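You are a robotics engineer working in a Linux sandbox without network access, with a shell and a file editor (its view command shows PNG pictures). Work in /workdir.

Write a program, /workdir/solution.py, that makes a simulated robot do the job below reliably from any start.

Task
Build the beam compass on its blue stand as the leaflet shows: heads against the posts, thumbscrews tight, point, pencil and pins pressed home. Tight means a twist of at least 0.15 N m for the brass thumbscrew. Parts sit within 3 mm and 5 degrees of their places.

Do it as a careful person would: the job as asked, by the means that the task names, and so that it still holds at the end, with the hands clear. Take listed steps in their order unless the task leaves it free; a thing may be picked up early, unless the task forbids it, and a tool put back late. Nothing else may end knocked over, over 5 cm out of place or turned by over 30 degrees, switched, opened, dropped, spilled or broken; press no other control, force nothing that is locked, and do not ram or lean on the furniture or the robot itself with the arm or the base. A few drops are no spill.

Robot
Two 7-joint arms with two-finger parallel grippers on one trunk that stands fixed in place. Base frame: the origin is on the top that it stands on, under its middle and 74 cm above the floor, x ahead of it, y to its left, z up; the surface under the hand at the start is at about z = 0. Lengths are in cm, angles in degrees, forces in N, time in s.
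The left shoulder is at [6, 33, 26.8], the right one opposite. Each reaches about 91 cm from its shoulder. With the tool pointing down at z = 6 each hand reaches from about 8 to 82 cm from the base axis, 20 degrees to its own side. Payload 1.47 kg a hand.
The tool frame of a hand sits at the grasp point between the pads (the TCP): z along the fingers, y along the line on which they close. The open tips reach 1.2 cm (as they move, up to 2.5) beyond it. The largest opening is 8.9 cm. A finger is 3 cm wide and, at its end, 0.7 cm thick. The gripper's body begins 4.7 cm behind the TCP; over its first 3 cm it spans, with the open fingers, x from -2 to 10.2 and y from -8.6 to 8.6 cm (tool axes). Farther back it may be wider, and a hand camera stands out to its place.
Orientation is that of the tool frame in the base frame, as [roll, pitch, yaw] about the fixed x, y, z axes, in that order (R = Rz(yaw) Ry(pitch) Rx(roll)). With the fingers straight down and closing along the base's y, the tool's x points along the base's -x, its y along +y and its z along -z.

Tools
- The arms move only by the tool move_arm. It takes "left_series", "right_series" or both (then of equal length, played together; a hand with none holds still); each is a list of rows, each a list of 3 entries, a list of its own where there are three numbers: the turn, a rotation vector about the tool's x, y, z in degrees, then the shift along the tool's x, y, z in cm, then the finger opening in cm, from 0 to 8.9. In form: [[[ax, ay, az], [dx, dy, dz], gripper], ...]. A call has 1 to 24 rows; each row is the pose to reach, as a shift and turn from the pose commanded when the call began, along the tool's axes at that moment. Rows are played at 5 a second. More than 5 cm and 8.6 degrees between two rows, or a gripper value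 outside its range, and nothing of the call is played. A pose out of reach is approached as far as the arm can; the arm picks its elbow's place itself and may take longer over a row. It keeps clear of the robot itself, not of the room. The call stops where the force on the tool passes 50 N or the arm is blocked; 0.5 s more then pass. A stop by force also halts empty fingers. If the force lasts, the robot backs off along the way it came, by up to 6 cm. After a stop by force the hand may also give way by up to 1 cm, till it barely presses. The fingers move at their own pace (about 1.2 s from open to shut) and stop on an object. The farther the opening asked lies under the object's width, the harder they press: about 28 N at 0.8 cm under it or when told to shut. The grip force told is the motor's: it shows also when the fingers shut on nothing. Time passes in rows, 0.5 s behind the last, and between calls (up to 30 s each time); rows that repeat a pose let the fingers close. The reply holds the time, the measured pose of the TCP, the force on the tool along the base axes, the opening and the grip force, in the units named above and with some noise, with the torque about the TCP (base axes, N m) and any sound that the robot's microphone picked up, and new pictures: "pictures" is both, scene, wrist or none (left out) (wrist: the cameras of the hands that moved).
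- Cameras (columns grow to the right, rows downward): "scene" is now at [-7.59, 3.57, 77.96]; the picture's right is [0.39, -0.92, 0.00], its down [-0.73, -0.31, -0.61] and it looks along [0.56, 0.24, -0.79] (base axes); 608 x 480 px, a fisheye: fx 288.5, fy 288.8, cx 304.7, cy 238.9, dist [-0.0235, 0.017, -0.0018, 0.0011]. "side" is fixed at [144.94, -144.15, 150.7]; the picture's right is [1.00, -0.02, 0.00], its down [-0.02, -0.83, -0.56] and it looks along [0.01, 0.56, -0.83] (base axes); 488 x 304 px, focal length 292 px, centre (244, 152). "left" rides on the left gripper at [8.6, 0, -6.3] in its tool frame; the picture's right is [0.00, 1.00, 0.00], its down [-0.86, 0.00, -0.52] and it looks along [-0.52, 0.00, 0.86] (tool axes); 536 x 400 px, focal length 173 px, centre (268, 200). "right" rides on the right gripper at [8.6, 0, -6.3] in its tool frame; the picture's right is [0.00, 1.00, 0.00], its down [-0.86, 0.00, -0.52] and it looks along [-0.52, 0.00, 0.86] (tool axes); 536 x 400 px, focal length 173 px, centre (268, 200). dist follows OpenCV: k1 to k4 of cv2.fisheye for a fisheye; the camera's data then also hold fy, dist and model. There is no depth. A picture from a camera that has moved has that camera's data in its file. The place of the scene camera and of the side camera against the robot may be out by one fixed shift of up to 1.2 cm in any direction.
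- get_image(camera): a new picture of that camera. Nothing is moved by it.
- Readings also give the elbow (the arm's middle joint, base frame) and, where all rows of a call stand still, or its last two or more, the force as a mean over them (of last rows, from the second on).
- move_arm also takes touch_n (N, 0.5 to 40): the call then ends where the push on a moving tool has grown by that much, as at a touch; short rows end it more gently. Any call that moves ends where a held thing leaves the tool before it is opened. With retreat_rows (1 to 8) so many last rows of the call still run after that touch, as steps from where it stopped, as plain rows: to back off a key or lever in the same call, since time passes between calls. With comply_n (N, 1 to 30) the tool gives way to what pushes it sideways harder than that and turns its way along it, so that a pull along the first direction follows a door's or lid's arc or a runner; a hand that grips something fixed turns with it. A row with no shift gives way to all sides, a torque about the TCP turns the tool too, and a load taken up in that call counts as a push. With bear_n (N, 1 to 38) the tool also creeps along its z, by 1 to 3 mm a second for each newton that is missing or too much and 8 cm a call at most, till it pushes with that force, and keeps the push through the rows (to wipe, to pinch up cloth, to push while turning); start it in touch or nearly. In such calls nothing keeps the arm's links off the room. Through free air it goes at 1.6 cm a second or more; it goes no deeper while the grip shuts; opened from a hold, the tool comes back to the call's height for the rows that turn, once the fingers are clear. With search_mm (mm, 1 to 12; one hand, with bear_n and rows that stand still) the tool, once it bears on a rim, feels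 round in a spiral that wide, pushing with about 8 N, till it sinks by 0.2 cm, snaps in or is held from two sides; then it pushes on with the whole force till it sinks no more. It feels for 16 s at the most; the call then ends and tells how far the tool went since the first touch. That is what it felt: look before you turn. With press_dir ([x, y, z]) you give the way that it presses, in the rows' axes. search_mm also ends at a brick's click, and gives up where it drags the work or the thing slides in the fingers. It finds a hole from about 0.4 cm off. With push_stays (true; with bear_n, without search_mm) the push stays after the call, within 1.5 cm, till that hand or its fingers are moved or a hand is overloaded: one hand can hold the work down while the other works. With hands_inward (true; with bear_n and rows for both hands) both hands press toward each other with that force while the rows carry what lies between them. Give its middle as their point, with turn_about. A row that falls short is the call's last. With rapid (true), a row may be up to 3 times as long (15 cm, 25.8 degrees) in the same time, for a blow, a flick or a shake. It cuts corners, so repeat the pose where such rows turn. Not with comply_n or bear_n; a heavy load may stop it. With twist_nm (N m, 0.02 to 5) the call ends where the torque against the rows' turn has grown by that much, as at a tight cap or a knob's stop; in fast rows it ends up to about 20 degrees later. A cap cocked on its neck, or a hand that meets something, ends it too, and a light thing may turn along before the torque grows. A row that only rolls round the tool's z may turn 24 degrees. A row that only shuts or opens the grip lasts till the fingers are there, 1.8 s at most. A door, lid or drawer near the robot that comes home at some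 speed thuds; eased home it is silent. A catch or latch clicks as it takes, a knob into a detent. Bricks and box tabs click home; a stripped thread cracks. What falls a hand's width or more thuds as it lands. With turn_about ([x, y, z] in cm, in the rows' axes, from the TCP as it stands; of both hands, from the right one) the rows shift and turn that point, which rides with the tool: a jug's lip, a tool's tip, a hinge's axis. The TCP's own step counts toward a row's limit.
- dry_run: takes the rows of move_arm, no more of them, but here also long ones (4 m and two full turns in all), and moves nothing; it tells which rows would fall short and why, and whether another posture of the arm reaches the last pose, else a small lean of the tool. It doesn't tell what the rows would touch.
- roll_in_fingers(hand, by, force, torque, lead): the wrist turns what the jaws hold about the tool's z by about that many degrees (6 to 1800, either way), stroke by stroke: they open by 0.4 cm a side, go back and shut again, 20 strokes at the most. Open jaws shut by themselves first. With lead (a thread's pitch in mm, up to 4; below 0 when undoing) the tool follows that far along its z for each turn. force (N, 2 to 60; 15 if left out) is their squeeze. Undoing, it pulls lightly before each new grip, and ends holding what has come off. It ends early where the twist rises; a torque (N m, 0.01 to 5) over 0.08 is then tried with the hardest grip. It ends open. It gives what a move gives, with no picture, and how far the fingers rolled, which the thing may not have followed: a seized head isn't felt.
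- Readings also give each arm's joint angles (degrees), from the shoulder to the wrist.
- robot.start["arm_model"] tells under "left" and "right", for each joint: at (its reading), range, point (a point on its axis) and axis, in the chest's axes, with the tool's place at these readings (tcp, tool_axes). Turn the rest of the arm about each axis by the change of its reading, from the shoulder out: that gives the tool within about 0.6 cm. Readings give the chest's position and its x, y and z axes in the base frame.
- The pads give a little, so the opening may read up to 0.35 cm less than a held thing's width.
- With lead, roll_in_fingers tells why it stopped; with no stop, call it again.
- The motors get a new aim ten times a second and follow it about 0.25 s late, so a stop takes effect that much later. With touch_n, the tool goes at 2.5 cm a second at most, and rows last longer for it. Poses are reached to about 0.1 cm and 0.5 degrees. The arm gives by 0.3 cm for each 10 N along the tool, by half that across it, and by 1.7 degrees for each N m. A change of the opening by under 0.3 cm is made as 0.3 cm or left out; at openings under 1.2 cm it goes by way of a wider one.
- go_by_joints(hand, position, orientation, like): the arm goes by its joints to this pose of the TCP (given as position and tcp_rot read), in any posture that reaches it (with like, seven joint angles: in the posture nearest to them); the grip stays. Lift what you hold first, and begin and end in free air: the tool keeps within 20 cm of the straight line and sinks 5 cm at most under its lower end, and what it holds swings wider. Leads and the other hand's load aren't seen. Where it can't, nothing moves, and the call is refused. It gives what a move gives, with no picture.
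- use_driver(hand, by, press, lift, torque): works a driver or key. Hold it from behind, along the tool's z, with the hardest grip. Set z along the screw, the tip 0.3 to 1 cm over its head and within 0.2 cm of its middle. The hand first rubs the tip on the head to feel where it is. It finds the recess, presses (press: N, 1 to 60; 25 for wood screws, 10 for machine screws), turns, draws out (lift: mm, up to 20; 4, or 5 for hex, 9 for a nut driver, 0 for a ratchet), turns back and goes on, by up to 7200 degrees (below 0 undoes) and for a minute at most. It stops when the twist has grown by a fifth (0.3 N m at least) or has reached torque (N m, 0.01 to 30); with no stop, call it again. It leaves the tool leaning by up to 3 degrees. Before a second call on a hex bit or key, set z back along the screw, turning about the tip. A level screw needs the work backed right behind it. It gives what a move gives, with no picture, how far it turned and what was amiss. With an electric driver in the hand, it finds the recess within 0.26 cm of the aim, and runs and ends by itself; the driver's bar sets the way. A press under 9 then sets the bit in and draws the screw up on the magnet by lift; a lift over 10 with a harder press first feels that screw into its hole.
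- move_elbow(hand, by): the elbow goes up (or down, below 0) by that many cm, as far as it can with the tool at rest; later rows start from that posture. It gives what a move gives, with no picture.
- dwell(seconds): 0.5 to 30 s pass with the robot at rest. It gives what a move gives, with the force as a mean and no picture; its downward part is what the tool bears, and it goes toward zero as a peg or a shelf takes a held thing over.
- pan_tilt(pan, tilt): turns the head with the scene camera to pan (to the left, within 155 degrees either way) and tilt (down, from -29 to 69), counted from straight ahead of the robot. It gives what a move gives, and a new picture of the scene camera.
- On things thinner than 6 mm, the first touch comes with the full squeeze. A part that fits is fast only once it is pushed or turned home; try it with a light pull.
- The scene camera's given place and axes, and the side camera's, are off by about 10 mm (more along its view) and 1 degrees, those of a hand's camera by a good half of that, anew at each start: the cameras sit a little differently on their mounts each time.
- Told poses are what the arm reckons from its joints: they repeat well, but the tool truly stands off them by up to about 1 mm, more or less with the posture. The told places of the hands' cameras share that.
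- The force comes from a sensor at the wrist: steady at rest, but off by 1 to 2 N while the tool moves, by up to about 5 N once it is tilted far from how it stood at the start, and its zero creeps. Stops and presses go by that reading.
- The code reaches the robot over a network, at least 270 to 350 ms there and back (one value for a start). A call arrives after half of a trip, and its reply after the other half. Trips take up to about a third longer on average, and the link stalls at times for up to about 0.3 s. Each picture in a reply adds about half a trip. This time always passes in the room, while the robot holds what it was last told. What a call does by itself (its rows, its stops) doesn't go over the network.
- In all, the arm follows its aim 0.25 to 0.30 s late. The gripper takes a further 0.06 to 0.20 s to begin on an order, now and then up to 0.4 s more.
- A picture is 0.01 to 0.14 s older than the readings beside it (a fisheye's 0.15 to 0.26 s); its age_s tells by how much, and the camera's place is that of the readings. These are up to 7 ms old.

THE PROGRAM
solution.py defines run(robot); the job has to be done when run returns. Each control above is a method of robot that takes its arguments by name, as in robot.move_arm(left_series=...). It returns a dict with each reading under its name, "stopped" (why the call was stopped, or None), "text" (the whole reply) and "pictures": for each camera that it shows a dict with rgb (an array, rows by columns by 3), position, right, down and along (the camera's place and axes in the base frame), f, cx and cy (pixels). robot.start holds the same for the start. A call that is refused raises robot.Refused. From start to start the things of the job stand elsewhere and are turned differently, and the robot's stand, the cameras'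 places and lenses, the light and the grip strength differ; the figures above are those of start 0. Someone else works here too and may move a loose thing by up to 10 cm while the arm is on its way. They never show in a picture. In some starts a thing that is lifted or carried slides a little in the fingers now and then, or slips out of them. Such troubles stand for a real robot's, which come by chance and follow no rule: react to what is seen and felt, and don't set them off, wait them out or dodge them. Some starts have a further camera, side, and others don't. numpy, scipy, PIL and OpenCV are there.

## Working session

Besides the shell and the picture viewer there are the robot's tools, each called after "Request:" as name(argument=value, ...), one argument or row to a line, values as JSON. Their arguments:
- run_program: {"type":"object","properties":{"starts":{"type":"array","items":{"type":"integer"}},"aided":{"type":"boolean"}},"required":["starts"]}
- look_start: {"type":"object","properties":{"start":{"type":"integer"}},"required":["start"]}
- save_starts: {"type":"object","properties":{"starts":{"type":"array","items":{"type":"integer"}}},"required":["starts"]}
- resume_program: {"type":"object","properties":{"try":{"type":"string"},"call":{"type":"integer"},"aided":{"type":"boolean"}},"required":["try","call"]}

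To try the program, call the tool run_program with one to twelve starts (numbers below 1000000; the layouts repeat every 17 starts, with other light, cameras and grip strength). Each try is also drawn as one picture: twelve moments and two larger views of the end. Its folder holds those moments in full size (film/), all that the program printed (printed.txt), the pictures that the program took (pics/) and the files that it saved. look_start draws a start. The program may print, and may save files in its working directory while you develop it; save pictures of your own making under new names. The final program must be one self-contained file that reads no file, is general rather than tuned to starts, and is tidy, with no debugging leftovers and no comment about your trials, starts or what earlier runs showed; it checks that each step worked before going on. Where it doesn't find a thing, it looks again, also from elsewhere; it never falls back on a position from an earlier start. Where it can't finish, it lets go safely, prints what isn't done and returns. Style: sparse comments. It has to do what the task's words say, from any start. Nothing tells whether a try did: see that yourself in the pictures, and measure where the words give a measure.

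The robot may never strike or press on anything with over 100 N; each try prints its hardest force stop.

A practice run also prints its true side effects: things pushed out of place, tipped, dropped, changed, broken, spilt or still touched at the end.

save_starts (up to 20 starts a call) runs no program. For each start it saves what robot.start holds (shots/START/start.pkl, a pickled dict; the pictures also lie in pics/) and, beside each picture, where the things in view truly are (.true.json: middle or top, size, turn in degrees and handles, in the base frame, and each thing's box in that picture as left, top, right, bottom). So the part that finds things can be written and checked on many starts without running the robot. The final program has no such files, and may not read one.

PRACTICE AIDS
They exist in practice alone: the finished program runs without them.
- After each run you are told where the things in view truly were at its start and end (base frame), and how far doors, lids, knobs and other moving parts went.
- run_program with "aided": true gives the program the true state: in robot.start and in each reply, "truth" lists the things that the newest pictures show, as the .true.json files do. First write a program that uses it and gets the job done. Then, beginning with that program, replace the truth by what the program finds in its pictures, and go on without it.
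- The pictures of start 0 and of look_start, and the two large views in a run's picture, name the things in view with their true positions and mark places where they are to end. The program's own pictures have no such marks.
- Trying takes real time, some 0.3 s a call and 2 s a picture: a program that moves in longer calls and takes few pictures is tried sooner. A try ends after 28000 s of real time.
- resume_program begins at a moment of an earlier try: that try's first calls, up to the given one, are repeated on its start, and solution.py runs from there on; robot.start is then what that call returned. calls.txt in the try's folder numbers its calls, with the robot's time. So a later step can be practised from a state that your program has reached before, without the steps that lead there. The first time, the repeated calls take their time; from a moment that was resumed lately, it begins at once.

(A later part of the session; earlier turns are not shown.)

```bash
cd /workdir && cat src/e_hand.py
```

```text
# ---------------------------------------------------------------- looking and handling

SPARE = 1.2
CAMERA = shift(8.6, 0, -6.3) @ turn(Y * -31.1) @ turn(Z * 90)


def view(point, distance, yaw, tilt=0.):
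    """The hand's pose from which its camera has the point ahead of the fingers."""
    return shift(*point) @ down(yaw, tilt) @ shift(.375 * distance - 8.6, 0, 6.3 - .927 * distance)


class Hand(Arm):
    """An arm that looks for parts and handles them."""

    def __init__(self, robot, side, world):
        super().__init__(robot, side, world)
        self.camera, self.board = CAMERA, np.array([.15, -.27, 5.])
        self.part = self.origin = self.span = None
        self.chance = np.random.default_rng(0)

    @property
    def carried(self):
        return self.pose @ inverse(self.part.grip)

    def shot(self):
        picture = self.robot.get_image(camera=self.side)['pictures'][self.side]
        return Shot(self, picture, self.world.things() + ([(self.part.shape, self.carried)] if self.part else []))

    def look(self, views):
        """Pictures from those of the views that are free and differ from each other."""
        taken = []
        for at in views:
            eye = (at @ CAMERA)[:3, 3]
            if (all(norm(eye - other) > 5 for other in taken)
                    and clearance(carry(at, hand_balls(self.opening)), self.obstacles()) > 1.5 and self.effort(at) < 60):
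                self.reach(at)
                taken.append(eye)
                yield self.shot()

    def glance(self, at):
        """Two pictures from either side of a pose."""
        shots = []
        for side in (-3, 3):
            self.go(at @ shift(y=side))
            shots.append(self.shot())
        return shots

    def close_ups(self, part, pose):
        point = place(pose, part.shape.centre)
        if part.shape is BEAM:
            across = wrap(2 * azimuth(pose[:3, 0])) / 2
            views = [view(place(pose, (0, y, .9)), distance, across, tilt)
                     for distance in (19, 25) for y, tilt in ((5, 20), (-5, -10), (-5, 30), (5, -5), (0, 8))]
        else:
            views = [view(point + Z * (point[2] > 4), distance, yaw * self.sign)
                     for distance in (16, 21, 26) for yaw in (-20, 70, -110, 25, -65, 115, 160)]
        shots = []
        for shot in self.look(views):
            shots.append(shot)
            if sum(shot.share(part.shape, pose) > .5 for shot in shots) == 2 or len(shots) == 4:
                break
        return shots

    def leads(self, part):
        """Poses at which the part may be: where it was last, then what wider and wider looks show."""
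        if part.pose is not None:
            yield part.pose
        places = [(3, 22, 30, 0), (3, 34, 26, 90), (-5, 16, 22, 90), (12, 14, 22, 0), (-6, 34, 22, 0), (14, 36, 22, 90),
                  (3, 48, 24, 0), (8, 0, 24, 0), (-6, 0, 24, -90), (3, -20, 30, 0)]
        for x, y, distance, yaw in places:
            point = place(self.world.board, (x, y * self.sign, 0))
            shots = list(itertools.islice(self.look(view(point, distance, (yaw + spin) * self.sign, 10) for spin in (0, 45, -45)), 1))
            if shots:
                yield from [pose for score, pose in self.world.sightings(part, shots, LEVELS)[:2] if score > .8 * part.least]

    def find(self, part):
        """Follows the leads till one shows the part clearly; else takes the best, if it shows fairly well."""
        best = (.75 * part.least, None)
        for pose in self.leads(part):
            for _ in range(3):
                shots = self.close_ups(part, pose)
                score, seen = (shots and self.world.sightings(part, shots, known=[pose]) or [(0, None)])[0]
                if score < best[0]:
                    break
                pose, step = seen, norm(place(seen, part.spot) - place(pose, part.spot))
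                if step < 3:
                    best = score, pose
                    break
            if best[0] > part.least:
                break
        if best[1] is None:
            raise Trouble('it is not to be seen')
        part.pose = self.world.grounded(part, best[1])

    def legs(self, poses, offsets, blocks, width):
        """For tool poses (n, m, 4, 4): the way in from the offsets and out again, and how cramped it is."""
        ways = np.stack([shift(*offset) @ poses for offset in offsets] + [poses @ shift(z=-back) for back in (0, 2.5, 5)], 2)
        tilts = np.degrees(np.arccos(-poses[:, 0, 2, 2].clip(-1, 1)))
        costs = np.full(poses.shape[:2], 1000.)
        fair = (tilts < 96) & (np.abs(poses[:, 0, 2, 1]) < .35)
        balls = carry(ways[fair], np.vstack([hand_balls(width), hand_balls(width + SPARE)]))
        room, beside = (clearance(balls + (0, 0, lift, 0), blocks).min(-1) for lift in (0, .5))
        costs[fair] = 1000 * ((room < .05) | (beside < .35)) + tilts[fair, None] / 8 + 25 * np.maximum(0, .7 - beside)
        return ways, costs

    def easiest(self, ways, costs):
        costs = costs + np.array([norm(step_to(self.pose, way[0])[0]) for way in ways]) / 30
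        best = (1000, None)
        for rank, index in enumerate(np.argsort(costs)):
            if costs[index] + 8 < best[0] and (rank < 4 or best[0] > costs[index] + 60):
                best = min(best, (costs[index] + self.effort(*ways[index]), index), key=lambda option: option[0])
        return best

    def plan(self, part, pose, goals, offsets, prices=None):
        """The least cost of taking the part from this pose to a goal, and the pose, width, grip and goal that give it.

        Goals with prices are for laying it down.
        """
        mounting = prices is None
        blocks = self.world.blocks([part])
        helper = [block(self.world.stand, (-8, -3 * self.sign, 9), (8, -20 * self.sign, 40))] * (mounting and part.shape is not BEAM)
        starts = np.array([pose @ turn(Z * spin) for spin in range(0, 360, 30 if part.round else 360)])
        options = []
        for width, grips, costs in part.grips(mounting):
            costs = costs + self.chance.uniform(0, 12 * part.tries)
            picks, first = self.legs(starts[:, None] @ grips, [7 * Z], blocks, width)
            if first.min() < 1000:
                puts, second = self.legs(np.array(goals)[:, None] @ grips, offsets, blocks + helper, width)
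                second += 0 if mounting else np.array(prices)[:, None]
                total = costs + first.min(0) + second.min(0)
                k = total.argmin()
                options.append((total[k], costs[k], width, grips[k], (picks[:, k], first[:, k]), (puts[:, k], second[:, k])))
        best = (1000, None)
        for bound, cost, width, grip, pick, put in sorted(options, key=lambda option: option[0]):
            if bound + 25 < best[0]:
                (first, start), (second, goal) = self.easiest(*pick), self.easiest(*put)
                if cost + first + second < best[0]:
                    best = cost + first + second, (starts[start], width, grip, goals[goal])
        return best

    def free_spot(self, part):
        long = part.shape is BEAM
        spots = np.array([(x, y * self.sign, .9) for x in range(-4, 19, 2) for y in range(0, 4 if long else 38, 2)])
        points = place(self.world.board, spots[:, None] + np.linspace(-15 * long, 15 * long, 21)[:, None] * Y + 1.5 * Z)
        room = clearance(np.dstack([points, np.zeros(points.shape[:2])]), self.world.blocks([part], floors=False))
        return place(self.world.board, spots[np.argmax(np.minimum(room, 7) - norm(spots - (8, 24 * self.sign, 0)) / 20)])

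    def fetch(self, part, goals, offsets):
        """Picks the part up in a grip that suits one of the goals, and tells which. A part that lies badly is laid better first."""
        for _ in range(5):
            self.find(part)
            if plan := self.plan(part, part.pose, goals, offsets)[1]:
                self.pick(part, *plan[:3])
                return plan[3]
            if not (self.roll(part) if part.shape is BEAM and part.pose[2, 2] < .7 else self.rearrange(part, goals, offsets)):
                self.shove(part)
        raise Trouble('no grip suits it')

    def rearrange(self, part, goals, offsets):
        """Lays the part on a free spot, as handily as it can be laid; tells whether there was a way to."""
        spot = self.free_spot(part)
        for up, floor in [(part.ups[0], .9), (lying(-15), 1.6)] if part.round else [(up, .9) for up in part.ups]:
            rests = [part.resting(up, yaw, spot, floor) for yaw in range(0, 360, 180 if part.shape is BEAM else 45)]
            prices = [self.plan(part, rest, goals, offsets)[0] if up is part.ups[0]
                      else 20 * (1 - rest[1, 2] * self.sign) + self.chance.uniform(0, 10) for rest in rests]
            if plan := self.plan(part, part.pose, rests, [6 * Z], prices)[1]:
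                self.pick(part, *plan[:3])
                self.lay(plan[3])
                return True
            if angle(up, part.pose[2, :3]) < 30:
                break
        return False

    def roll(self, beam):
        """Turns the beam a quarter about its length by passing it to the other hand; tells whether it could be taken."""
        other = self.other
        if not (plan := self.plan(beam, beam.pose, [shift(z=10) @ beam.pose], [Z], [0])[1]):
            return False
        self.pick(beam, *plan[:3])
        level = max((beam.resting(np.round(self.origin[2, :3]), yaw, (48, 0), 20) for yaw in (90, -90)),
                    key=lambda pose: -pose[1, 2] * self.sign)
        middle, half, width = place(level, beam.spot), -45 * self.sign * X, 3 - self.span
        tilted, ahead = about(middle, half) @ level, np.sign((level @ beam.grip)[0, 0])
        take = shift(*middle - 11 * ahead * X) @ turn(-half) @ down(90 + 90 * ahead) @ shift(z=self.span / 2 - .3 - tip(width))
        other.reach(take @ shift(z=-9), take)
        other.grip(width + 2 * SPARE)
        self.reach(tilted @ beam.grip, tilted @ beam.grip @ shift(z=-5))
        self.check_grip(self.shot())
        other.settle(self.carried @ inverse(tilted) @ take, 1.)
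        other.grip(0)
        if abs(other.width - width) > .35:
            other.grip(width + 2 * SPARE)
            raise Trouble('the other hand did not close on it')
        self.release()
        rest = shift(*self.free_spot(beam) + self.span / 2 * Z) @ turn(90 * ahead * self.sign * Z) @ turn(half) @ shift(*-middle) @ tilted
        other.hold(beam, width, inverse(beam.pose) @ other.pose, rest)
        self.park()
        other.lay(rest)
        other.park()
        return True

    def shove(self, part):
        """Pushes the part a little way toward free room with the shut fingers, or topples it if it stands on its head."""
        points, balls = place(part.pose, part.shape.points), carry(part.pose, part.shape.balls())
        height = points[:, 2].max() - 1.2 if part.round and part.pose[2, 2] < -.9 else self.world.floor(points).max() + .3
        blocks, walls, ways = self.world.blocks([part]), self.world.blocks([part], floors=False), []
        for yaw, spin in itertools.product(range(0, 360, 15), (0, 90, 180, 270)):
            way = place(turn(Z * yaw), X)
            pose = shift(*part.place[:2], height + tip(0)) @ down(yaw + spin)
            backs = np.array([shift(*-back * way) @ pose for back in np.arange(1, 19, .5)])
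            start = backs[np.argmax(clearance(carry(backs, hand_balls(0)), part.shape.blocks(part.pose)) > .4)]
            path = np.array([shift(z=7) @ start] + [shift(*cm * way) @ start for cm in range(5)])
            room = clearance(balls + np.arange(5)[:, None, None] * np.append(way, 0), walls)
            if clearance(carry(path, hand_balls(0)), blocks).min() > .15 and room.min() > min(0, room[0]) - .2:
                ways.append((min(room[-1], 3) - norm((start - pose)[:3, 3]) / 4 + self.chance.uniform(0, .5), path, way))
        for _, path, way in sorted(ways, key=lambda option: -option[0]):
            ahead = part.place + 7 * way
            if self.world.floor(ahead) >= min(.9, self.world.floor(part.place)) and ahead[0] < 61 and self.effort(*path) < 100:
                self.reach(*path)
                self.grip(0)
                if not self.move(path[1], cm=.4, touch_n=4):
                    self.move(path[-1], cm=.3, touch_n=4)
                    self.go(shift(*-.5 * way) @ self.aim)
                    part.pose = shift(*(self.pose - path[1])[:2, 3]) @ part.pose
                return self.go(shift(z=7) @ self.aim)
        raise Trouble('it lies where the fingers do not get at it')

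    def confirm(self, part, shots):
        doubt, axes = ((.5, .05, .1, .5, .1, 1), part.pose) if part.shape is BEAM else ((.5, .5, .02, 1, 1, 5), np.eye(4))
        seen = fit(part.shape, part.pose, shots, doubt, axes=axes)
        if match(part.shape, seen, shots[:1]) < part.faint or norm(place(seen, part.spot) - part.place) > .6:
            raise Trouble('it no longer lies where it was seen')
        part.pose = seen
        return seen

    def hold(self, part, width, grip, origin):
        self.part, self.span, self.origin, part.grip = part, width, origin, grip
        self.load = carry(inverse(grip), part.shape.balls())

    def grasp(self, part, width, grip):
        """Closes in on the part from a little way back along the fingers, checking its place on the way."""
        self.grip(width + SPARE)
        shots = [self.shot()]
        at = self.confirm(part, shots) @ grip
        stopped = self.move(at @ shift(z=-1), cm=.5, hold=0, touch_n=5) or self.move(at, cm=.2, touch_n=5)
        short = step_to(self.pose, at)[1][2]
        if stopped and short > .3:
            raise Trouble('the fingers met something on the way to it')
        at = self.confirm(part, shots + [self.shot()]) @ grip
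        self.settle(at @ shift(z=-max(short, 0) - .05) if stopped else at)
        self.grip(0)
        if abs(self.width - width) > .35:
            self.grip(width + SPARE)
            raise Trouble('the fingers did not close on it')
        self.hold(part, width, grip @ shift(*step_to(at, self.pose)[1] * (1, 0, 1)), part.pose)

    def pick(self, part, pose, width, grip):
        part.pose, at = pose, pose @ grip
        self.reach(at @ shift(z=-6), at, shift(z=7) @ at)
        self.grasp(part, width, grip)
        self.go(shift(z=7) @ self.aim)

    def check_grip(self, shot):
        """Measures how the part sits in the fingers."""
        part, held = self.part, self.carried
        ray = place(inverse(self.pose), place(held, part.shape.centre)) - CAMERA[:3, 3]
        axes = self.pose @ turn(Y * math.degrees(math.atan2(ray[0], ray[2])))
        seen = fit(part.shape, held, [shot], (.05 if part.shape is BEAM else .3, .3, .04, 1, 1, 1), axes=axes)
        moved = norm(place(seen, part.shape.corners) - place(held, part.shape.corners)).max()
        if self.width < self.span - .35 or match(part.shape, seen, [shot]) < part.faint or moved > .4:
            raise Trouble('it has slid in the fingers')
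        part.grip = inverse(seen) @ self.pose

    def forget(self, pose):
        self.part.pose, self.part.grip = pose, None
        self.part, self.load = None, np.zeros((0, 4))

    def release(self):
        self.forget(self.carried)
        self.grip(self.span + SPARE)
        self.go(self.aim @ shift(z=-5), 2.)

    def lay(self, goal):
        at = goal @ self.part.grip
        self.reach(shift(z=6) @ at, at, at @ shift(z=-5))
        self.move(shift(z=-.5) @ at, cm=.2, hold=0, touch_n=3)
        self.release()

    def recover(self):
        """Comes clear of the work with empty fingers."""
        if self.part and self.part.mounted:
            self.release()
        if self.pose[2, 3] < 18 or self.other.part:
            self.move(shift(z=5) @ self.aim if self.part else self.aim @ shift(z=-5), 1.)
        if part := self.part:
            if self.width < self.span - .4:
                return self.forget(part.resting(part.ups[0], 0, place(self.carried, part.spot), .9))
            stood = part.holder and self.origin[2, 2] > .9
            self.lay(shift(*self.free_spot(part) - self.origin[:3, 3]) @ self.origin if stood else self.origin)
```

```bash
cd /workdir && cat src/f_job.py
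```

```text
# ---------------------------------------------------------------- the job

BEAM_SEAT, HEAD_SEAT, POST = 6.7, 5.9, 10.45
TAPS = sorted((.15 * (i + j / 2) * X + .13 * j * Y for i in range(-2, 3) for j in range(-2, 3) if abs(i + j) < 3), key=norm)
NUDGES = [.15 * (x * X + z * Z) for x, z in ((0, 0), (0, 1), (0, -1), (1, 0), (-1, 0))]
ROCKING = (2, 2, -2, -2, 2, 2, -2, -2, 0, 0)
TWIST = .22


class Job:
    def __init__(self, robot):
        self.robot, self.world = robot, World()
        left, right = (Hand(robot, side, self.world) for side in ('left', 'right'))
        left.other, right.other = right, left
        self.hands = {'left': left, 'right': right}
        self.beam, self.tight = self.world.parts[0], set()

    def survey(self, hand):
        """Wide pictures of this hand's side, in which the stand is found."""
        world, sign = self.world, hand.sign
        shots = []
        for y, distance, yaw in ((20, 33, 0), (32, 30, 90), (5, 33, 0), (15, 28, 45), (-10, 33, 0)):
            shots += hand.look([view((42, y * sign, 1), distance, yaw * sign, 15)])
            if len(shots) < 2:
                continue
            guesses = [shift(*point[:2]) @ turn(Z * (yaw + spin)) @ shift(-.5)
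                       for shot in shots for _, point, yaw in shot.streaks(STAND, 'blue', 30, 9, 2.63, 1) for spin in (90, -90)]
            stands = [fit(STAND, guess, shots, (2, 2, .5, .3, .3, 3), (12, 10, 8, 6, 4, 3, 2)) for guess in guesses]
            if world.stand is not None:
                stands.append(fit(STAND, world.stand, shots, (.5, .5, .3, .3, .3, 1.5)))
            if stands and match(STAND, stand := likeliest(STAND, stands, shots)[0], shots) > .3:
                world.move_stand(upright(stand))
                return shots
        raise Trouble('the stand is not to be seen')

    def scan(self, hand, shots):
        for part in self.world.parts:
            if part.side == hand.side and not part.mounted:
                score, pose = (self.world.sightings(part, shots) or [(0, None)])[0]
                if score > part.least:
                    part.pose = pose

    def get_bearings(self, hand, _):
        """Learns from the stand how the camera sits on the hand, and finds the things on this side."""
        world, sign = self.world, hand.sign
        hand.park()
        wide = self.survey(hand)
        if world.board is None:
            world.board = world.stand
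            guesses = [world.board @ shift(-12.6, y, .9) @ turn(Y * -30) for y in range(-12, 13, 3)]
            world.leaflet = likeliest(LEAFLET, [fit(LEAFLET, guess, wide, (1, 3, .1, .1, 1, 2), (12, 8, 5, 3, 2)) for guess in guesses], wide)[0]
        views = ((4, 24, 0, 10), (6, 22, 90, -5), (3, 22, -90, 0), (9, 20, -120, 55), (5, 22, -45, -15))
        shots = wide + list(hand.look(view(place(world.stand, (.5, y * sign, 3)), distance, yaw * sign, tilt)
                                      for y, distance, yaw, tilt in views))
        stand = world.stand
        for reaches in ((12, 10, 8, 6, 4), (3, 2, 1.5, 1, 1, 1)):
            stand = fit(STAND, stand, shots, (2, 2, .1, .05, .05, 2), reaches, camera=(1,) * 6)
        if len(shots) < 5 or match(STAND, stand, shots) < .33:
            hand.camera = CAMERA
            raise Trouble('the pictures of the stand do not agree')
        world.stand = upright(stand)
        world.board = upright(fit(BOARD, stand, wide, (.5, .5, .01, .01, .01, .3)))
        self.scan(hand, wide)

    def locate(self, shots, part=None):
        """Measures the stand and a part on it afresh, but for their known heights; tells how well the part matches."""
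        stand = likeliest(STAND, [fit(STAND, self.world.stand @ shift(y=y), shots, (.5, .5, .3, .3, .3, 1.5), (6, 4, 3, 2, 1.5, 1, 1))
                                  for y in (0, -.4, .4)], shots)[0]
        if match(STAND, stand, shots) < .2:
            raise Trouble('the stand is not where it was')
        self.world.move_stand(upright(stand))
        if part:
            doubt, seat = ((.1, .3, .15, .7, .3, .3), BEAM_SEAT) if part is self.beam else ((.15, .3, .15, 1, 1, 1), HEAD_SEAT)
            seen = fit(part.shape, shift(z=stand[2, 3]) @ part.pose, shots, doubt, axes=stand)
            part.pose = shift(z=seat - seen[2, 3]) @ seen
            return match(part.shape, seen, shots)

    def on_stand(self, pose):
        return inverse(self.world.stand) @ pose

    def fingertips(self, y, z, yaw):
        return self.world.stand @ shift(0, y, z + tip(0)) @ down(yaw)

    @contextlib.contextmanager
    def holding(self, hand):
        """The hand presses the beam into its post."""
        at = self.fingertips(6.7 * hand.sign, BEAM_SEAT + 1.8, 90 * hand.sign)
        hand.reach(shift(z=6) @ at, at)
        hand.grip(0)
        try:
            if abs(hand.touch(at)) > .4:
                raise Trouble('the beam is not felt in its post')
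            hand.bear(15, [hand.aim] * 10, push_stays=True, comply_n=1)
            yield
        finally:
            hand.move(shift(z=7) @ hand.aim, 2.)
            hand.park()

    def seat_beam(self, hand, beam):
        seats = [shift(z=BEAM_SEAT) @ turn(Z * spin) for spin in (0, 180)]
        seat = self.on_stand(hand.fetch(beam, [self.world.stand @ seat for seat in seats], [5 * Z]))

        def at(offset):
            return self.world.stand @ shift(*offset) @ seat @ beam.grip

        def lower(offset):
            hand.go(shift(z=BEAM_SEAT + 2 - hand.carried[2, 3]) @ hand.aim, 1.)
            hand.settle(at(offset + 2 * Z))
            hand.move(at(offset - .6 * Z), cm=.15, hold=0, touch_n=4, comply_n=1.5)
            hand.bear(6, [hand.aim] * 8, comply_n=1)
            return hand.carried[2, 3] - BEAM_SEAT

        hand.reach(at(5 * Z), at(0 * Z))
        shots = hand.glance(at(5 * Z))
        self.locate(shots)
        hand.check_grip(shots[-1])
        hand.go(at(3 * Z))
        offset, misses, heights = np.zeros(3), [0, 0], {}
        while (height := lower(offset)) > .2:
            heights[tuple(offset)] = height
            axis = int(height < .9)
            misses[axis] += 1
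            if misses[axis] > 4:
                if lower(np.array(min(heights, key=heights.get))) > .9:
                    raise Trouble('it does not go down into the posts')
                break
            offset[axis] = (-1) ** misses[axis] * .2 * math.ceil(misses[axis] / 2)
        hand.release()
        beam.pose = self.world.stand @ seats[0]
        shots = hand.glance(hand.aim @ shift(z=-2))
        if self.locate(shots, beam) < beam.faint or norm(self.on_stand(beam.pose)[:2, 3]) > .3:
            raise Trouble('it does not sit in the posts')
        top = self.fingertips(0, BEAM_SEAT + 1.8, azimuth(hand.pose[:3, 0]) - azimuth(self.world.stand[:3, 0]))
        hand.grip(0)
        height = hand.touch(top)
        hand.go(shift(z=6) @ top)
        if not -.4 < height < .2:
            raise Trouble('its notch is not over the key')
        beam.mounted = True

    def gap(self, head, pose=None):
        return self.on_stand(head.pose if pose is None else pose)[1, 3] * head.sign - POST

    def on_beam(self, head, gap):
        return self.beam.pose @ shift(0, (POST + gap) * head.sign - self.on_stand(self.beam.pose)[1, 3], HEAD_SEAT - BEAM_SEAT)

    def feed(self, hand, head, goal):
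        """Slides the held head inward till the gap to its post is that small, rocking it where it catches; tells if it got there."""
        inward, stuck = self.world.stand[:3, 1] * -head.sign, 0
        for axis in (X, Z, Y) * 5:
            before = self.gap(head, hand.carried)
            hand.move(shift(*(before - goal + .7) * inward) @ hand.aim, cm=.15, touch_n=4, comply_n=1.5)
            if self.gap(head, hand.carried) > goal and hand.width > 5:
                bore = place(hand.carried, (0, 0, 1.7))
                hand.bear(4, [about(bore, axis * spin) @ hand.aim for spin in ROCKING], inward)
            if hand.width < 5:
                head.mounted = True
                raise Trouble('it has slipped out of the fingers')
            gap = self.gap(head, hand.carried)
            stuck = stuck + 1 if gap > before - .15 else 0
            if gap < goal or stuck > 2:
                return gap < goal
        return False

    def thread(self, hand, head):
        outward = self.world.stand[:3, 1] * head.sign

        def at(gap):
            return self.on_beam(head, gap) @ head.grip

        hand.fetch(head, [self.on_beam(head, 0)], [8.2 * outward + 5 * Z, 8.2 * outward])
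        hand.reach(shift(z=5) @ at(8.2), at(8.2), at(0))
        with self.holding(hand.other):
            shots = hand.glance(shift(z=4) @ at(8.2))
            hand.check_grip(shots[-1])
            hand.go(at(8.2))
            shots.append(hand.shot())
            self.locate(shots, self.beam)
            hand.check_grip(shots[-1])
            for nudge in NUDGES:
                hand.settle(shift(*nudge) @ at(7.8))
                if self.feed(hand, head, 5.8):
                    break
                hand.move(shift(*(7.8 - self.gap(head, hand.carried)) * outward) @ hand.aim, cm=.3)
            else:
                raise Trouble('it does not go on to the beam')
            head.mounted = True
            self.feed(hand, head, .2)
            hand.release()

    def slide_head(self, hand, head):
        """Puts the head on the beam if it is not yet, and takes it anew till it is seen to touch its post."""
        if not head.mounted:
            self.thread(hand, head)
        grip = shift(1.25, .6 * head.sign, 2 + tip(5.3)) @ down(90 * head.sign)
        for _ in range(4):
            at = self.on_beam(head, self.gap(head)) @ grip
            above = shift(z=8.3) @ at @ shift(2.7)
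            hand.reach(above, at, self.on_beam(head, 0) @ grip)
            shots = hand.glance(above)
            head.pose = likeliest(head.shape, [head.pose] + [self.on_beam(head, gap) for gap in np.arange(0, 7, .25)], shots)[0]
            if self.locate(shots, head) < head.faint:
                head.mounted = False
                raise Trouble(f'{head.name} is not on the beam')
            if self.gap(head) < .15 + .03 * head.tries:
                return
            with self.holding(hand.other):
                hand.go(shift(z=6) @ head.pose @ grip)
                hand.grasp(head, 5.3, grip)
                self.feed(hand, head, .05)
                hand.release()
        raise Trouble(f'{head.name} does not reach its post')

    def insert(self, hand, rod):
        goals = [rod.hole @ shift(z=-rod.entry) @ turn(Z * spin) for spin in range(0, 360, 30)]
        spin = inverse(rod.hole) @ hand.fetch(rod, goals, [(rod.entry + 5) * Z]) @ shift(z=rod.entry)

        def at(offset):
            return rod.hole @ shift(*offset) @ spin @ rod.grip

        def depth():
            return -(inverse(rod.hole) @ hand.carried)[2, 3]

        hand.reach(at(5 * Z), at(-rod.entry * Z), at(-rod.entry * Z) @ shift(z=-5))
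        with self.holding(hand.other):
            shots = hand.glance(at(4.5 * Z) @ shift(z=-3 * (1 + hand.pose[2, 2])))
            hand.check_grip(shots[-1])
            hand.go(at(4.5 * Z))
            hand.go(at(1.5 * Z))
            shots.append(hand.shot())
            self.locate(shots, rod.base)
            hand.check_grip(shots[-1])
            hand.snapped = False
            for offset in TAPS:
                hand.settle(at(offset + .6 * Z))
                unloaded = hand.force[2]
                if hand.move(at(offset - .8 * Z), cm=.1, hold=0, touch_n=2.5):
                    if depth() < -.3:
                        raise Trouble('it has slid in the fingers')
                    hand.bear(max(1, rod.push + unloaded), [hand.aim] * 8)
                if depth() > .27:
                    break
                hand.go(shift(z=.6) @ hand.aim)
            else:
                raise Trouble('it does not find its hole')
            if rod.entry > 1:
                hand.move(at(offset - rod.entry * Z), cm=.3, touch_n=6)
            hand.release()
            rod.mounted = True

    def inspect(self, hand, rod, yaw, spins=()):
        """Looks at the rod in its hole; tells the hand's pose with the fingertips on it once it is home."""
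        length = rod.shape.corners[:, 2].max()

        def top():
            x, y, _ = place(rod.pose, length * Z)
            return shift(x, y, rod.hole[2, 3] - rod.home + length + tip(0)) @ down(azimuth(self.world.stand[:3, 0]) + yaw)

        rise = max(0, (rod.pose - rod.hole)[2, 3] + rod.home - 1)
        hand.reach(shift(z=6 + rise) @ top(), top(), *(top() @ turn(Z * spin) for spin in spins))
        shots = hand.glance(shift(z=6 + rise) @ top())
        self.locate(shots, rod.base)
        depths = -(inverse(rod.hole) @ rod.pose)[2, 3], rod.entry, rod.home
        rod.pose = likeliest(rod.shape, [fit(rod.shape, rod.hole @ shift(z=-depth), shots, (.1, .1, .3, 2, 2, .1))
                                         for depth in depths], shots)[0]
        rod.shows = match(rod.shape, rod.pose, shots) > .2
        if not rod.shows:
            rod.pose = rod.hole @ shift(z=-min(depths))
        return top()

    def feel(self, hand, rod, top):
        """How far the rod stands above its home, by the fingertips."""
        rise = max(0, (rod.pose - rod.hole)[2, 3] + rod.home)
        hand.grip(0)
        hand.go(shift(z=3 + rise) @ top)
        height = hand.touch(top, 1 + rise)
        hand.go(shift(z=height + .3) @ top)
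        rod.mounted, rod.pose = height > -.4, rod.hole @ shift(z=height - rod.home)
        if not rod.mounted:
            raise Trouble('it is not in its hole')
        return height

    def wind(self, hand, top, way, strokes):
        """Turns a thumbscrew about a fixed axis, so that its head keeps its place; tells whether it came tight."""
        start, end = (top @ turn(Z * spin * way) @ shift(z=1.05 + spin * way / 1500) for spin in (-75, 75))
        hand.grip(3.8)
        hand.go(shift(z=3) @ start)
        for _ in range(strokes):
            hand.settle(start)
            hand.grip(0)
            if hand.width < 2:
                raise Trouble('the fingers miss it')
            stopped = hand.move(end, hold=0, **({'twist_nm': TWIST} if way > 0 else {}))
            hand.grip(3.8)
            if stopped:
                break
        hand.go(shift(z=5) @ hand.aim, 2.)
        return 'twist' in str(stopped) or 'torque' in str(stopped)

    def tighten(self, hand, screw):
        head = screw.base
        if not screw.mounted:
            self.insert(hand, screw)
        top = self.inspect(hand, screw, 0, (75, -75))
        if screw.tries or not screw.shows:
            self.feel(hand, screw, top)
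            hand.go(shift(z=5) @ top)
        if self.gap(head) > .2:
            if screw in self.tight:
                self.wind(hand, top, -1, 2)
                self.tight.remove(screw)
            self.slide_head(hand, head)
            screw.pose = screw.hole @ shift(z=-screw.entry)
            top = self.inspect(hand, screw, 0, (75, -75))
        if self.wind(hand, shift(*-self.gap(head) * head.sign * self.world.stand[:3, 1]) @ top, 1, 16):
            self.tight.add(screw)
        top = self.inspect(hand, screw, 0)
        height = self.feel(hand, screw, top)
        hand.go(shift(z=6) @ top)
        if screw not in self.tight or height > .22:
            raise Trouble('it has not come tight')
        if self.gap(head) > .22 + .03 * screw.tries:
            raise Trouble(f'{head.name} has crept from its post')

    def press(self, hand, rod):
        if not rod.mounted:
            self.insert(hand, rod)
        top = self.inspect(hand, rod, 90 * hand.sign)
        height = self.feel(hand, rod, top)
        with self.holding(hand.other):
            for newtons in (14, 22, 30, 36, 40):
                hand.settle(shift(z=height + .3) @ top)
                hand.move(shift(z=-2.1) @ top, cm=(height + 2.5) / 24, hold=0, touch_n=newtons, comply_n=1)
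                height = max(0, (hand.pose - top)[2, 3])
                hand.go(shift(z=.5) @ hand.aim)
                if hand.snapped and height < .2:
                    break
            hand.go(shift(z=4) @ hand.aim, 1.)
        top = self.inspect(hand, rod, 90 * hand.sign)
        height = self.feel(hand, rod, top)
        hand.go(shift(z=6) @ top)
        if height > .2 or not (hand.snapped or rod.shows and rod.tries):
            raise Trouble('it is not home')

    def attempt(self, step, hand, part):
        for tries in range(7):
            try:
                if tries:
                    hand.other.recover()
                    hand.recover()
                hand.other.park()
                if tries and part:
                    part.tries = tries
                    self.scan(hand, self.survey(hand))
                step(hand, part)
                return True
            except (Trouble, self.robot.Refused) as trouble:
                print(f'{part.name if part else "getting bearings"}: {trouble}')
        return False

    def withdraw(self):
        for hand in self.hands.values():
            for move in (hand.recover, hand.park):
                with contextlib.suppress(Trouble, self.robot.Refused):
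                    move()


def run(robot):
    job = Job(robot)
    parts = job.world.parts
    steps = [job.seat_beam] + [job.slide_head] * 2 + [job.tighten] * 2 + [job.press] * 4
    done = 0
    if all(job.attempt(job.get_bearings, hand, None) for hand in job.hands.values()):
        while done < len(parts) and job.attempt(steps[done], job.hands[parts[done].side], parts[done]):
            done += 1
    job.withdraw()
    print('Not mounted: ' + ', '.join(part.name for part in parts[done:]) if parts[done:] else 'The compass is built.')
```

```bash
cd /workdir && cat dev/hook.py dev/build.py dev/t_up.py dev/lab.py; cat dev/tt.sh; ls; ls runs 2>/dev/null | tail
```

```text
# ======== dev instrumentation
import pickle as _pickle, time as _time, sys as _sys, traceback as _tb
np.set_printoptions(suppress=True, precision=2, linewidth=220)
_LOG=[]; _T0=_time.time(); _W={}
import builtins as _b
def _p(*a):
    with open('trace.txt','a') as f: _b.print(*a,file=f)
def print(*a):
    _b.print(*a); _p('!!',*a)
def _v6(T):
    w,d=step_to(np.eye(4),T); return np.r_[d,w]
def _state(w):
    return dict(stand=w.stand,board=w.board,leaflet=w.leaflet,parts=[(p.pose,p.grip,p.mounted) for p in w.parts])
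def _who():
    return '>'.join(f.name for f in _tb.extract_stack()[:-1] if f.name not in ('run','attempt','<module>','inner','<genexpr>') and not f.name.startswith('_') and 'solution' in f.filename)
_shot=Hand.shot
def _shot2(self):
    r={}
    class R:
        def get_image(_,camera): r.update(real.get_image(camera=camera)); return r
    real=self.robot; self.robot=R()
    try: s=_shot(self)
    finally: self.robot=real
    s.n=len(_LOG); s.truth=r.get('truth'); r['time']=self.reply['time']
    pic=dict(r['pictures'][self.side]); pic['rgb']=cv2.imencode('.png',pic['rgb'])[1].tobytes()
    e=dict(tag=_who(),side=self.side,pose=self.pose.copy(),width=self.width,pic=pic,truth=r.get('truth'),camera=self.camera.copy(),world=_state(self.world),time=r['time'],joints=self.joints)
    _LOG.append(1)
    with open('shots.pkl','ab') as f: _pickle.dump(e,f)
    _p('   shot',s.n,self.side[0],'t=%.0f'%r['time'],e['tag']); _W['last']=s
    return s
Hand.shot=_shot2
_NAMES={id(BEAM):'beam',id(RED_HEAD):'red',id(DARK_HEAD):'dark',id(SCREW):'thumbscrew',id(PIN):'stop pin',id(POINT):'steel',id(PENCIL):'pencil',id(STAND):'compass stand'}
def _err(shape,pose,shots):
    c=place(pose,shape.centre if shape is not STAND else (.5,0,4.6)); ts=[t for s in shots for t in (s.truth or []) if _NAMES.get(id(shape),'?') in t['name']]
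    if not ts: return ''
    t=min(ts[::-1],key=lambda t:norm(c-t['centre'])); return 'err %s tilt %s'%(c-t['centre'],t['tilt'])
def _say(tag,shape,pose,shots):
    _p('     ',tag,_NAMES.get(id(shape)),_v6(pose),'m=%.2f'%match(shape,pose,shots),[s.n for s in shots],_err(shape,pose,shots))
_fit=fit
def fit(shape,pose,shots,doubt,*a,**k):
    r=_fit(shape,pose,shots,doubt,*a,**k); who=_sys._getframe(1).f_code.co_name
    if who in ('confirm','check_grip','locate','get_bearings','inspect') and shape not in (LEAFLET,):
        _say(who+' d=%s'%(place(r,shape.centre)-place(pose,shape.centre)),shape,r,shots)
        if k.get('camera'): _p('      camera',_v6(inverse(CAMERA)@shots[0].arm.camera))
    return r
_sight=World.sightings
def _sight2(self,part,shots,*a,**k):
    f=_sight(self,part,shots,*a,**k)
    if f: _say('sight '+' '.join('%.2f'%v for v,_ in f[:4]),part.shape,f[0][1],shots)
    else: _p('      sight nothing',part.name)
    return f
World.sightings=_sight2
_plan=Hand.plan
def _plan2(self,part,*a):
    t=_time.time(); c,r=_plan(self,part,*a)
    if _sys._getframe(1).f_code.co_name!='<listcomp>' and (a[0] is part.pose):
        _p('   plan',_sys._getframe(1).f_code.co_name,part.name,'%.1fs cost %.0f'%(_time.time()-t,c),None if r is None else ('pick',_v6(r[0]@r[2])[:3],np.array(euler(r[0]@r[2])),'put z',(r[3]@r[2])[:3,2],'x',(r[3]@r[2])[:3,0],'grip',r[2][:3,3]))
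    return c,r
Hand.plan=_plan2
_play=Arm.play
def _note(self,kind,q0,want):
    with open('moves.pkl','ab') as f: _pickle.dump((self.side,kind,_who(),self.reply['time'],q0,want,self.joints),f)
    r=clearance(self.chain.body(self.joints),self.world.blocks())
    if r<1.5 and self.world.leaflet is not None: _p('      CLOSE %.1f'%r,self.side[0],self.joints,_who()[-50:])
def _play2(self,poses,**o):
    q0=self.joints
    st=_play(self,poses,**o); _note(self,'play',q0,poses)
    if o or st:
        _p('     ',self.side[0],_sys._getframe(2).f_code.co_name,{k:v for k,v in o.items() if k!='press_dir'},'off',self.pose[:3,3]-poses[-1][:3,3],'at',self.pose[:3,3],'F',self.force,'w',self.width,*(('M',self.reply[self.side+'_moment'],'spin %.0f'%step_to(self.pose,poses[-1])[0][2]) if 'twist_nm' in o else ()),(st or '')[:0 if st and 'as much as' in st and 'twist_nm' not in o else 130],'TOUCH' if st and 'as much as' in st else '',self.reply.get('heard') or '')
    return st
Arm.play=_play2
_swing=Arm.swing
def _swing2(self,posture,pose=None):
    q0=self.joints
    try: return _swing(self,posture,pose)
    finally: _note(self,'swing',q0,posture)
Arm.swing=_swing2
_shove=Hand.shove
def _shove2(self,part): _p('   SHOVE',part.name); return _shove(self,part)
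Hand.shove=_shove2
_read=Arm.read
def _read2(self,reply):
    r=_read(self,reply)
    if 'fingers rolled' in reply: _p('      roll',reply['fingers rolled'],reply['strokes'],reply['stopped'],self.pose[:3,3],np.array(euler(self.pose)))
    if reply.get('heard'): _p('      HEARD',reply['heard'])
    return r
Arm.read=_read2
_init=Job.__init__
def _init2(self,robot):
    class R:
        def __getattr__(_,k): return getattr(robot,k)
        def go_by_joints(_,**k):
            try: return robot.go_by_joints(**k)
            except robot.Refused as e: _p('      REFUSED',k['hand'],self.hands[k['hand']].joints,np.array(k['like']),str(e)[:150]); raise
    _init(self,R())
Job.__init__=_init2
_touch=Arm.touch
def _touch2(self,*a,**k):
    r=_touch(self,*a,**k); _p('      felt %.2f'%r,_sys._getframe(1).f_code.co_name); return r
Arm.touch=_touch2
_locate=Job.locate
def _locate2(self,shots,part=None):
    r=_locate(self,shots,part); T={t['name']:t['centre'] for s in shots for t in (s.truth or [])}
    if part and part is not self.beam:
        t=[v for k,v in T.items() if _NAMES[id(part.shape)] in k]
        _p('      gap %.2f'%self.gap(part),'true %.2f'%(abs(t[0][1]-T['compass stand'][1])-POST) if t and 'compass stand' in T else '')
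    return r
Job.locate=_locate2
_attempt=Job.attempt
def _attempt2(self,step,hand,part):
    _p('== step',step.__name__,part.name if part else hand.side,'t=%.0f'%hand.reply['time'],'cpu %.0f real %.0f'%(_time.process_time(),_time.time()-_T0))
    return _attempt(self,step,hand,part)
Job.attempt=_attempt2
import sys,glob
s=''.join(open(f).read() for f in sorted(glob.glob('/workdir/src/*.py')))
for extra in sys.argv[1:]: s+=open(f'/workdir/dev/{extra}.py').read()
open('/workdir/solution.py','w').write(s.rstrip()+'\n'); compile(s,'solution.py','exec'); print(len(s.splitlines()),'lines')
import sys; A=sys.argv; __name__='x'; exec(open('dev/t_plan2.py').read())
job=world_of(9); w=job.world; w.parts[0].pose=w.stand@shift(z=6.7)
for k in map(int,A[1:]):
  p=w.parts[k]; h=job.hands[p.side]; p0=p.pose
  if k<3: goals=[w.stand@shift(0,10.45*p.sign,5.9)]; off=[8.2*Y*p.sign+5*Z,8.2*Y*p.sign]
  else:
    for j in (1,2): w.parts[j].pose=w.stand@shift(0,10.45*w.parts[j].sign,5.9)
    goals=[p.hole@shift(z=-p.entry)@turn(Z*s) for s in range(0,360,30)]; off=[(p.entry+5)*Z]
  for up in p.ups[1:]:
    p.pose=p.resting(up,20,h.free_spot(p),.9); t0=time.time(); log=[]
    h.pick=lambda part,*a: log.append(('pick',np.array(euler(a[0]@a[2])),a[1])); h.lay=lambda g: log.append(('lay up',g[2,:3]))
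    print(p.name,up,h.free_spot(p),h.rearrange(p,goals,off),log,'%.0fs'%(time.time()-t0),flush=True)
  p.pose=p0
import pickle,sys,glob,time,types
for f in sorted(glob.glob('/workdir/src/*.py')): exec(compile(open(f).read(),f,'exec'))
np.set_printoptions(suppress=True, precision=2, linewidth=200)
class FArm:
    def __init__(s,side): s.side=side; s.camera=CAMERA; s.board=np.array([.15,-.27,5.]); s.sign=1 if side=='left' else -1
def load(run,start=None):
    d=glob.glob(f'/workdir/runs/{run:03d}_'+('*' if start is None else f'start{start}'))[0]; return pickle.load(open(d+'/log.pkl','rb'))
def mkshot(arms,e,screens=()):
    a=arms[e['side']]; a.pose=e['pose']; a.width=e['width']; return Shot(a,e['pic'],screens)
def draw(shot,items,scale=3,crop=None,size=None,gain=1.,text=''):
    im=(255*(shot.rgb[...,::-1]/255.)**(1/gain)).astype('u1')
    if size:
        c=shot.pixels(place(items[0][1],items[0][0].centre)) if crop is None else np.array(crop); x0=int(np.clip(c[0]-size[0]/2,0,536-size[0])); y0=int(np.clip(c[1]-size[1]/2,0,400-size[1])); im=im[y0:y0+size[1],x0:x0+size[0]]
    else: x0=y0=0
    im=cv2.resize(im,None,fx=scale,fy=scale,interpolation=cv2.INTER_CUBIC)
    for shape,pose in items:
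        P,rate,off,clear,ln=shot.edges(shape,pose,1)
        for uv,o,c in zip(shot.pixels(P),off,clear):
            q=((uv-(x0,y0)+.5)*scale-.5).round().astype(int); g=c*np.exp(-.5*(o/.8)**2)
            if 0<=q[0]<im.shape[1] and 0<=q[1]<im.shape[0]: im[q[1]:q[1]+(1 if scale<3 else 2),q[0]:q[0]+(1 if scale<3 else 2)]=(0,255,0) if g>.35 else (0,255,255) if g>.12 else (255,0,255)
    if text: cv2.putText(im,text,(3,14),0,.45,(255,255,255),1)
    return im
def tile(ims,cols,out='/workdir/d/o.png'):
    h=max(i.shape[0] for i in ims); w=max(i.shape[1] for i in ims); rows=(len(ims)+cols-1)//cols
    o=np.zeros((h*rows,w*cols,3),np.uint8)
    for k,i in enumerate(ims): o[k//cols*h:k//cols*h+i.shape[0],k%cols*w:k%cols*w+i.shape[1]]=i
    cv2.imwrite(out,o)
def v6(T):
    w,d=step_to(np.eye(4),T); return np.r_[d,w]

def shots_of(run,start):
    d=glob.glob(f'/workdir/runs/{run:03d}_*start{start}')[0]; out=[]
    with open(d+'/shots.pkl','rb') as f:
        while True:
            try: out.append(pickle.load(f))
            except EOFError: return out
def world_of(e):
    w=World(); s=e['world']; w.stand,w.board,w.leaflet=s['stand'],s['board'],s['leaflet']
    for p,(a,b,c) in zip(w.parts,s['parts']): p.pose,p.grip,p.mounted=a,b,c
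    return w
_ARMS={}
def reshot(e,w=None):
    w=w or world_of(e); a=_ARMS.setdefault(e['side'],FArm(e['side'])); a.pose,a.width,a.camera=e['pose'],e['width'],e['camera']
    pic=dict(e['pic']); pic['rgb']=cv2.imdecode(np.frombuffer(pic['rgb'],np.uint8),1)
    held=[(p.shape,e['pose']@inverse(p.grip)) for p in w.parts if p.grip is not None and p.side==e['side']]
    s=Shot(a,pic,w.things()+held); s.truth=e['truth']; return s
exec(open('/workdir/dev/fake.py').read())
def setup(n,e):
    f=Fake(n); job=Job(f); w=world_of(e); job.world=w; job.beam=w.parts[0]
    for h in job.hands.values():
        h.world=w; q=h.chain.postures(h.home,h.joints); f.q[h.side]=q[np.abs(q-(80,-30,-55,125,-30,70,50)).sum(1).argmin()]
    f.q[e['side']]=e['joints'].copy(); r=f.out()
    for h in job.hands.values(): h.read(r)
    return f,job,job.hands[e['side']]
def path_stats(h,q0,q1):
    tr=q0+np.linspace(0,1,41)[:,None]*(q1-q0); P=h.chain.pose(tr)[:,:3,3]; d=P[-1]-P[0]; t=np.clip((P-P[0])@d/(d@d+1e-9),0,1)
    dev=norm(P-P[0]-t[:,None]*d).max(); sink=min(P[0,2],P[-1,2])-P[:,2].min(); B=h.chain.body(tr); bl=h.obstacles()
    room=np.array([clearance(B[:,[k]],bl).min() for k in range(B.shape[1])])
    return 'dev %.1f sink %.1f hand %.1f room'%(dev,sink,clearance(carry(h.chain.pose(tr),hand_balls(h.opening)),bl).min())+str(room.round(1))
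#!/bin/bash
# tt.sh run_start 'step regex' [cols]
awk "/^== step/{p=0} /^== step $2/{p=1} p" runs/$1/trace.txt | sed -e "s/'touch_n'/t/; s/'comply_n'/c/; s/'bear_n'/b/; s/array//g; s/  */ /g" | grep -v "^ shot\|grasp {\|confirm\|touch {\|holding\|compass stand" | cut -c1-${3:-150}
d
d2
d3
d4
dev
pics
runs
shots
solution.py
src
start0
tab.py
v
050_start13
050_start15
050_start16
050_start4
050_start5
050_start6
050_start7
050_start8
050_start9
051_start12
```

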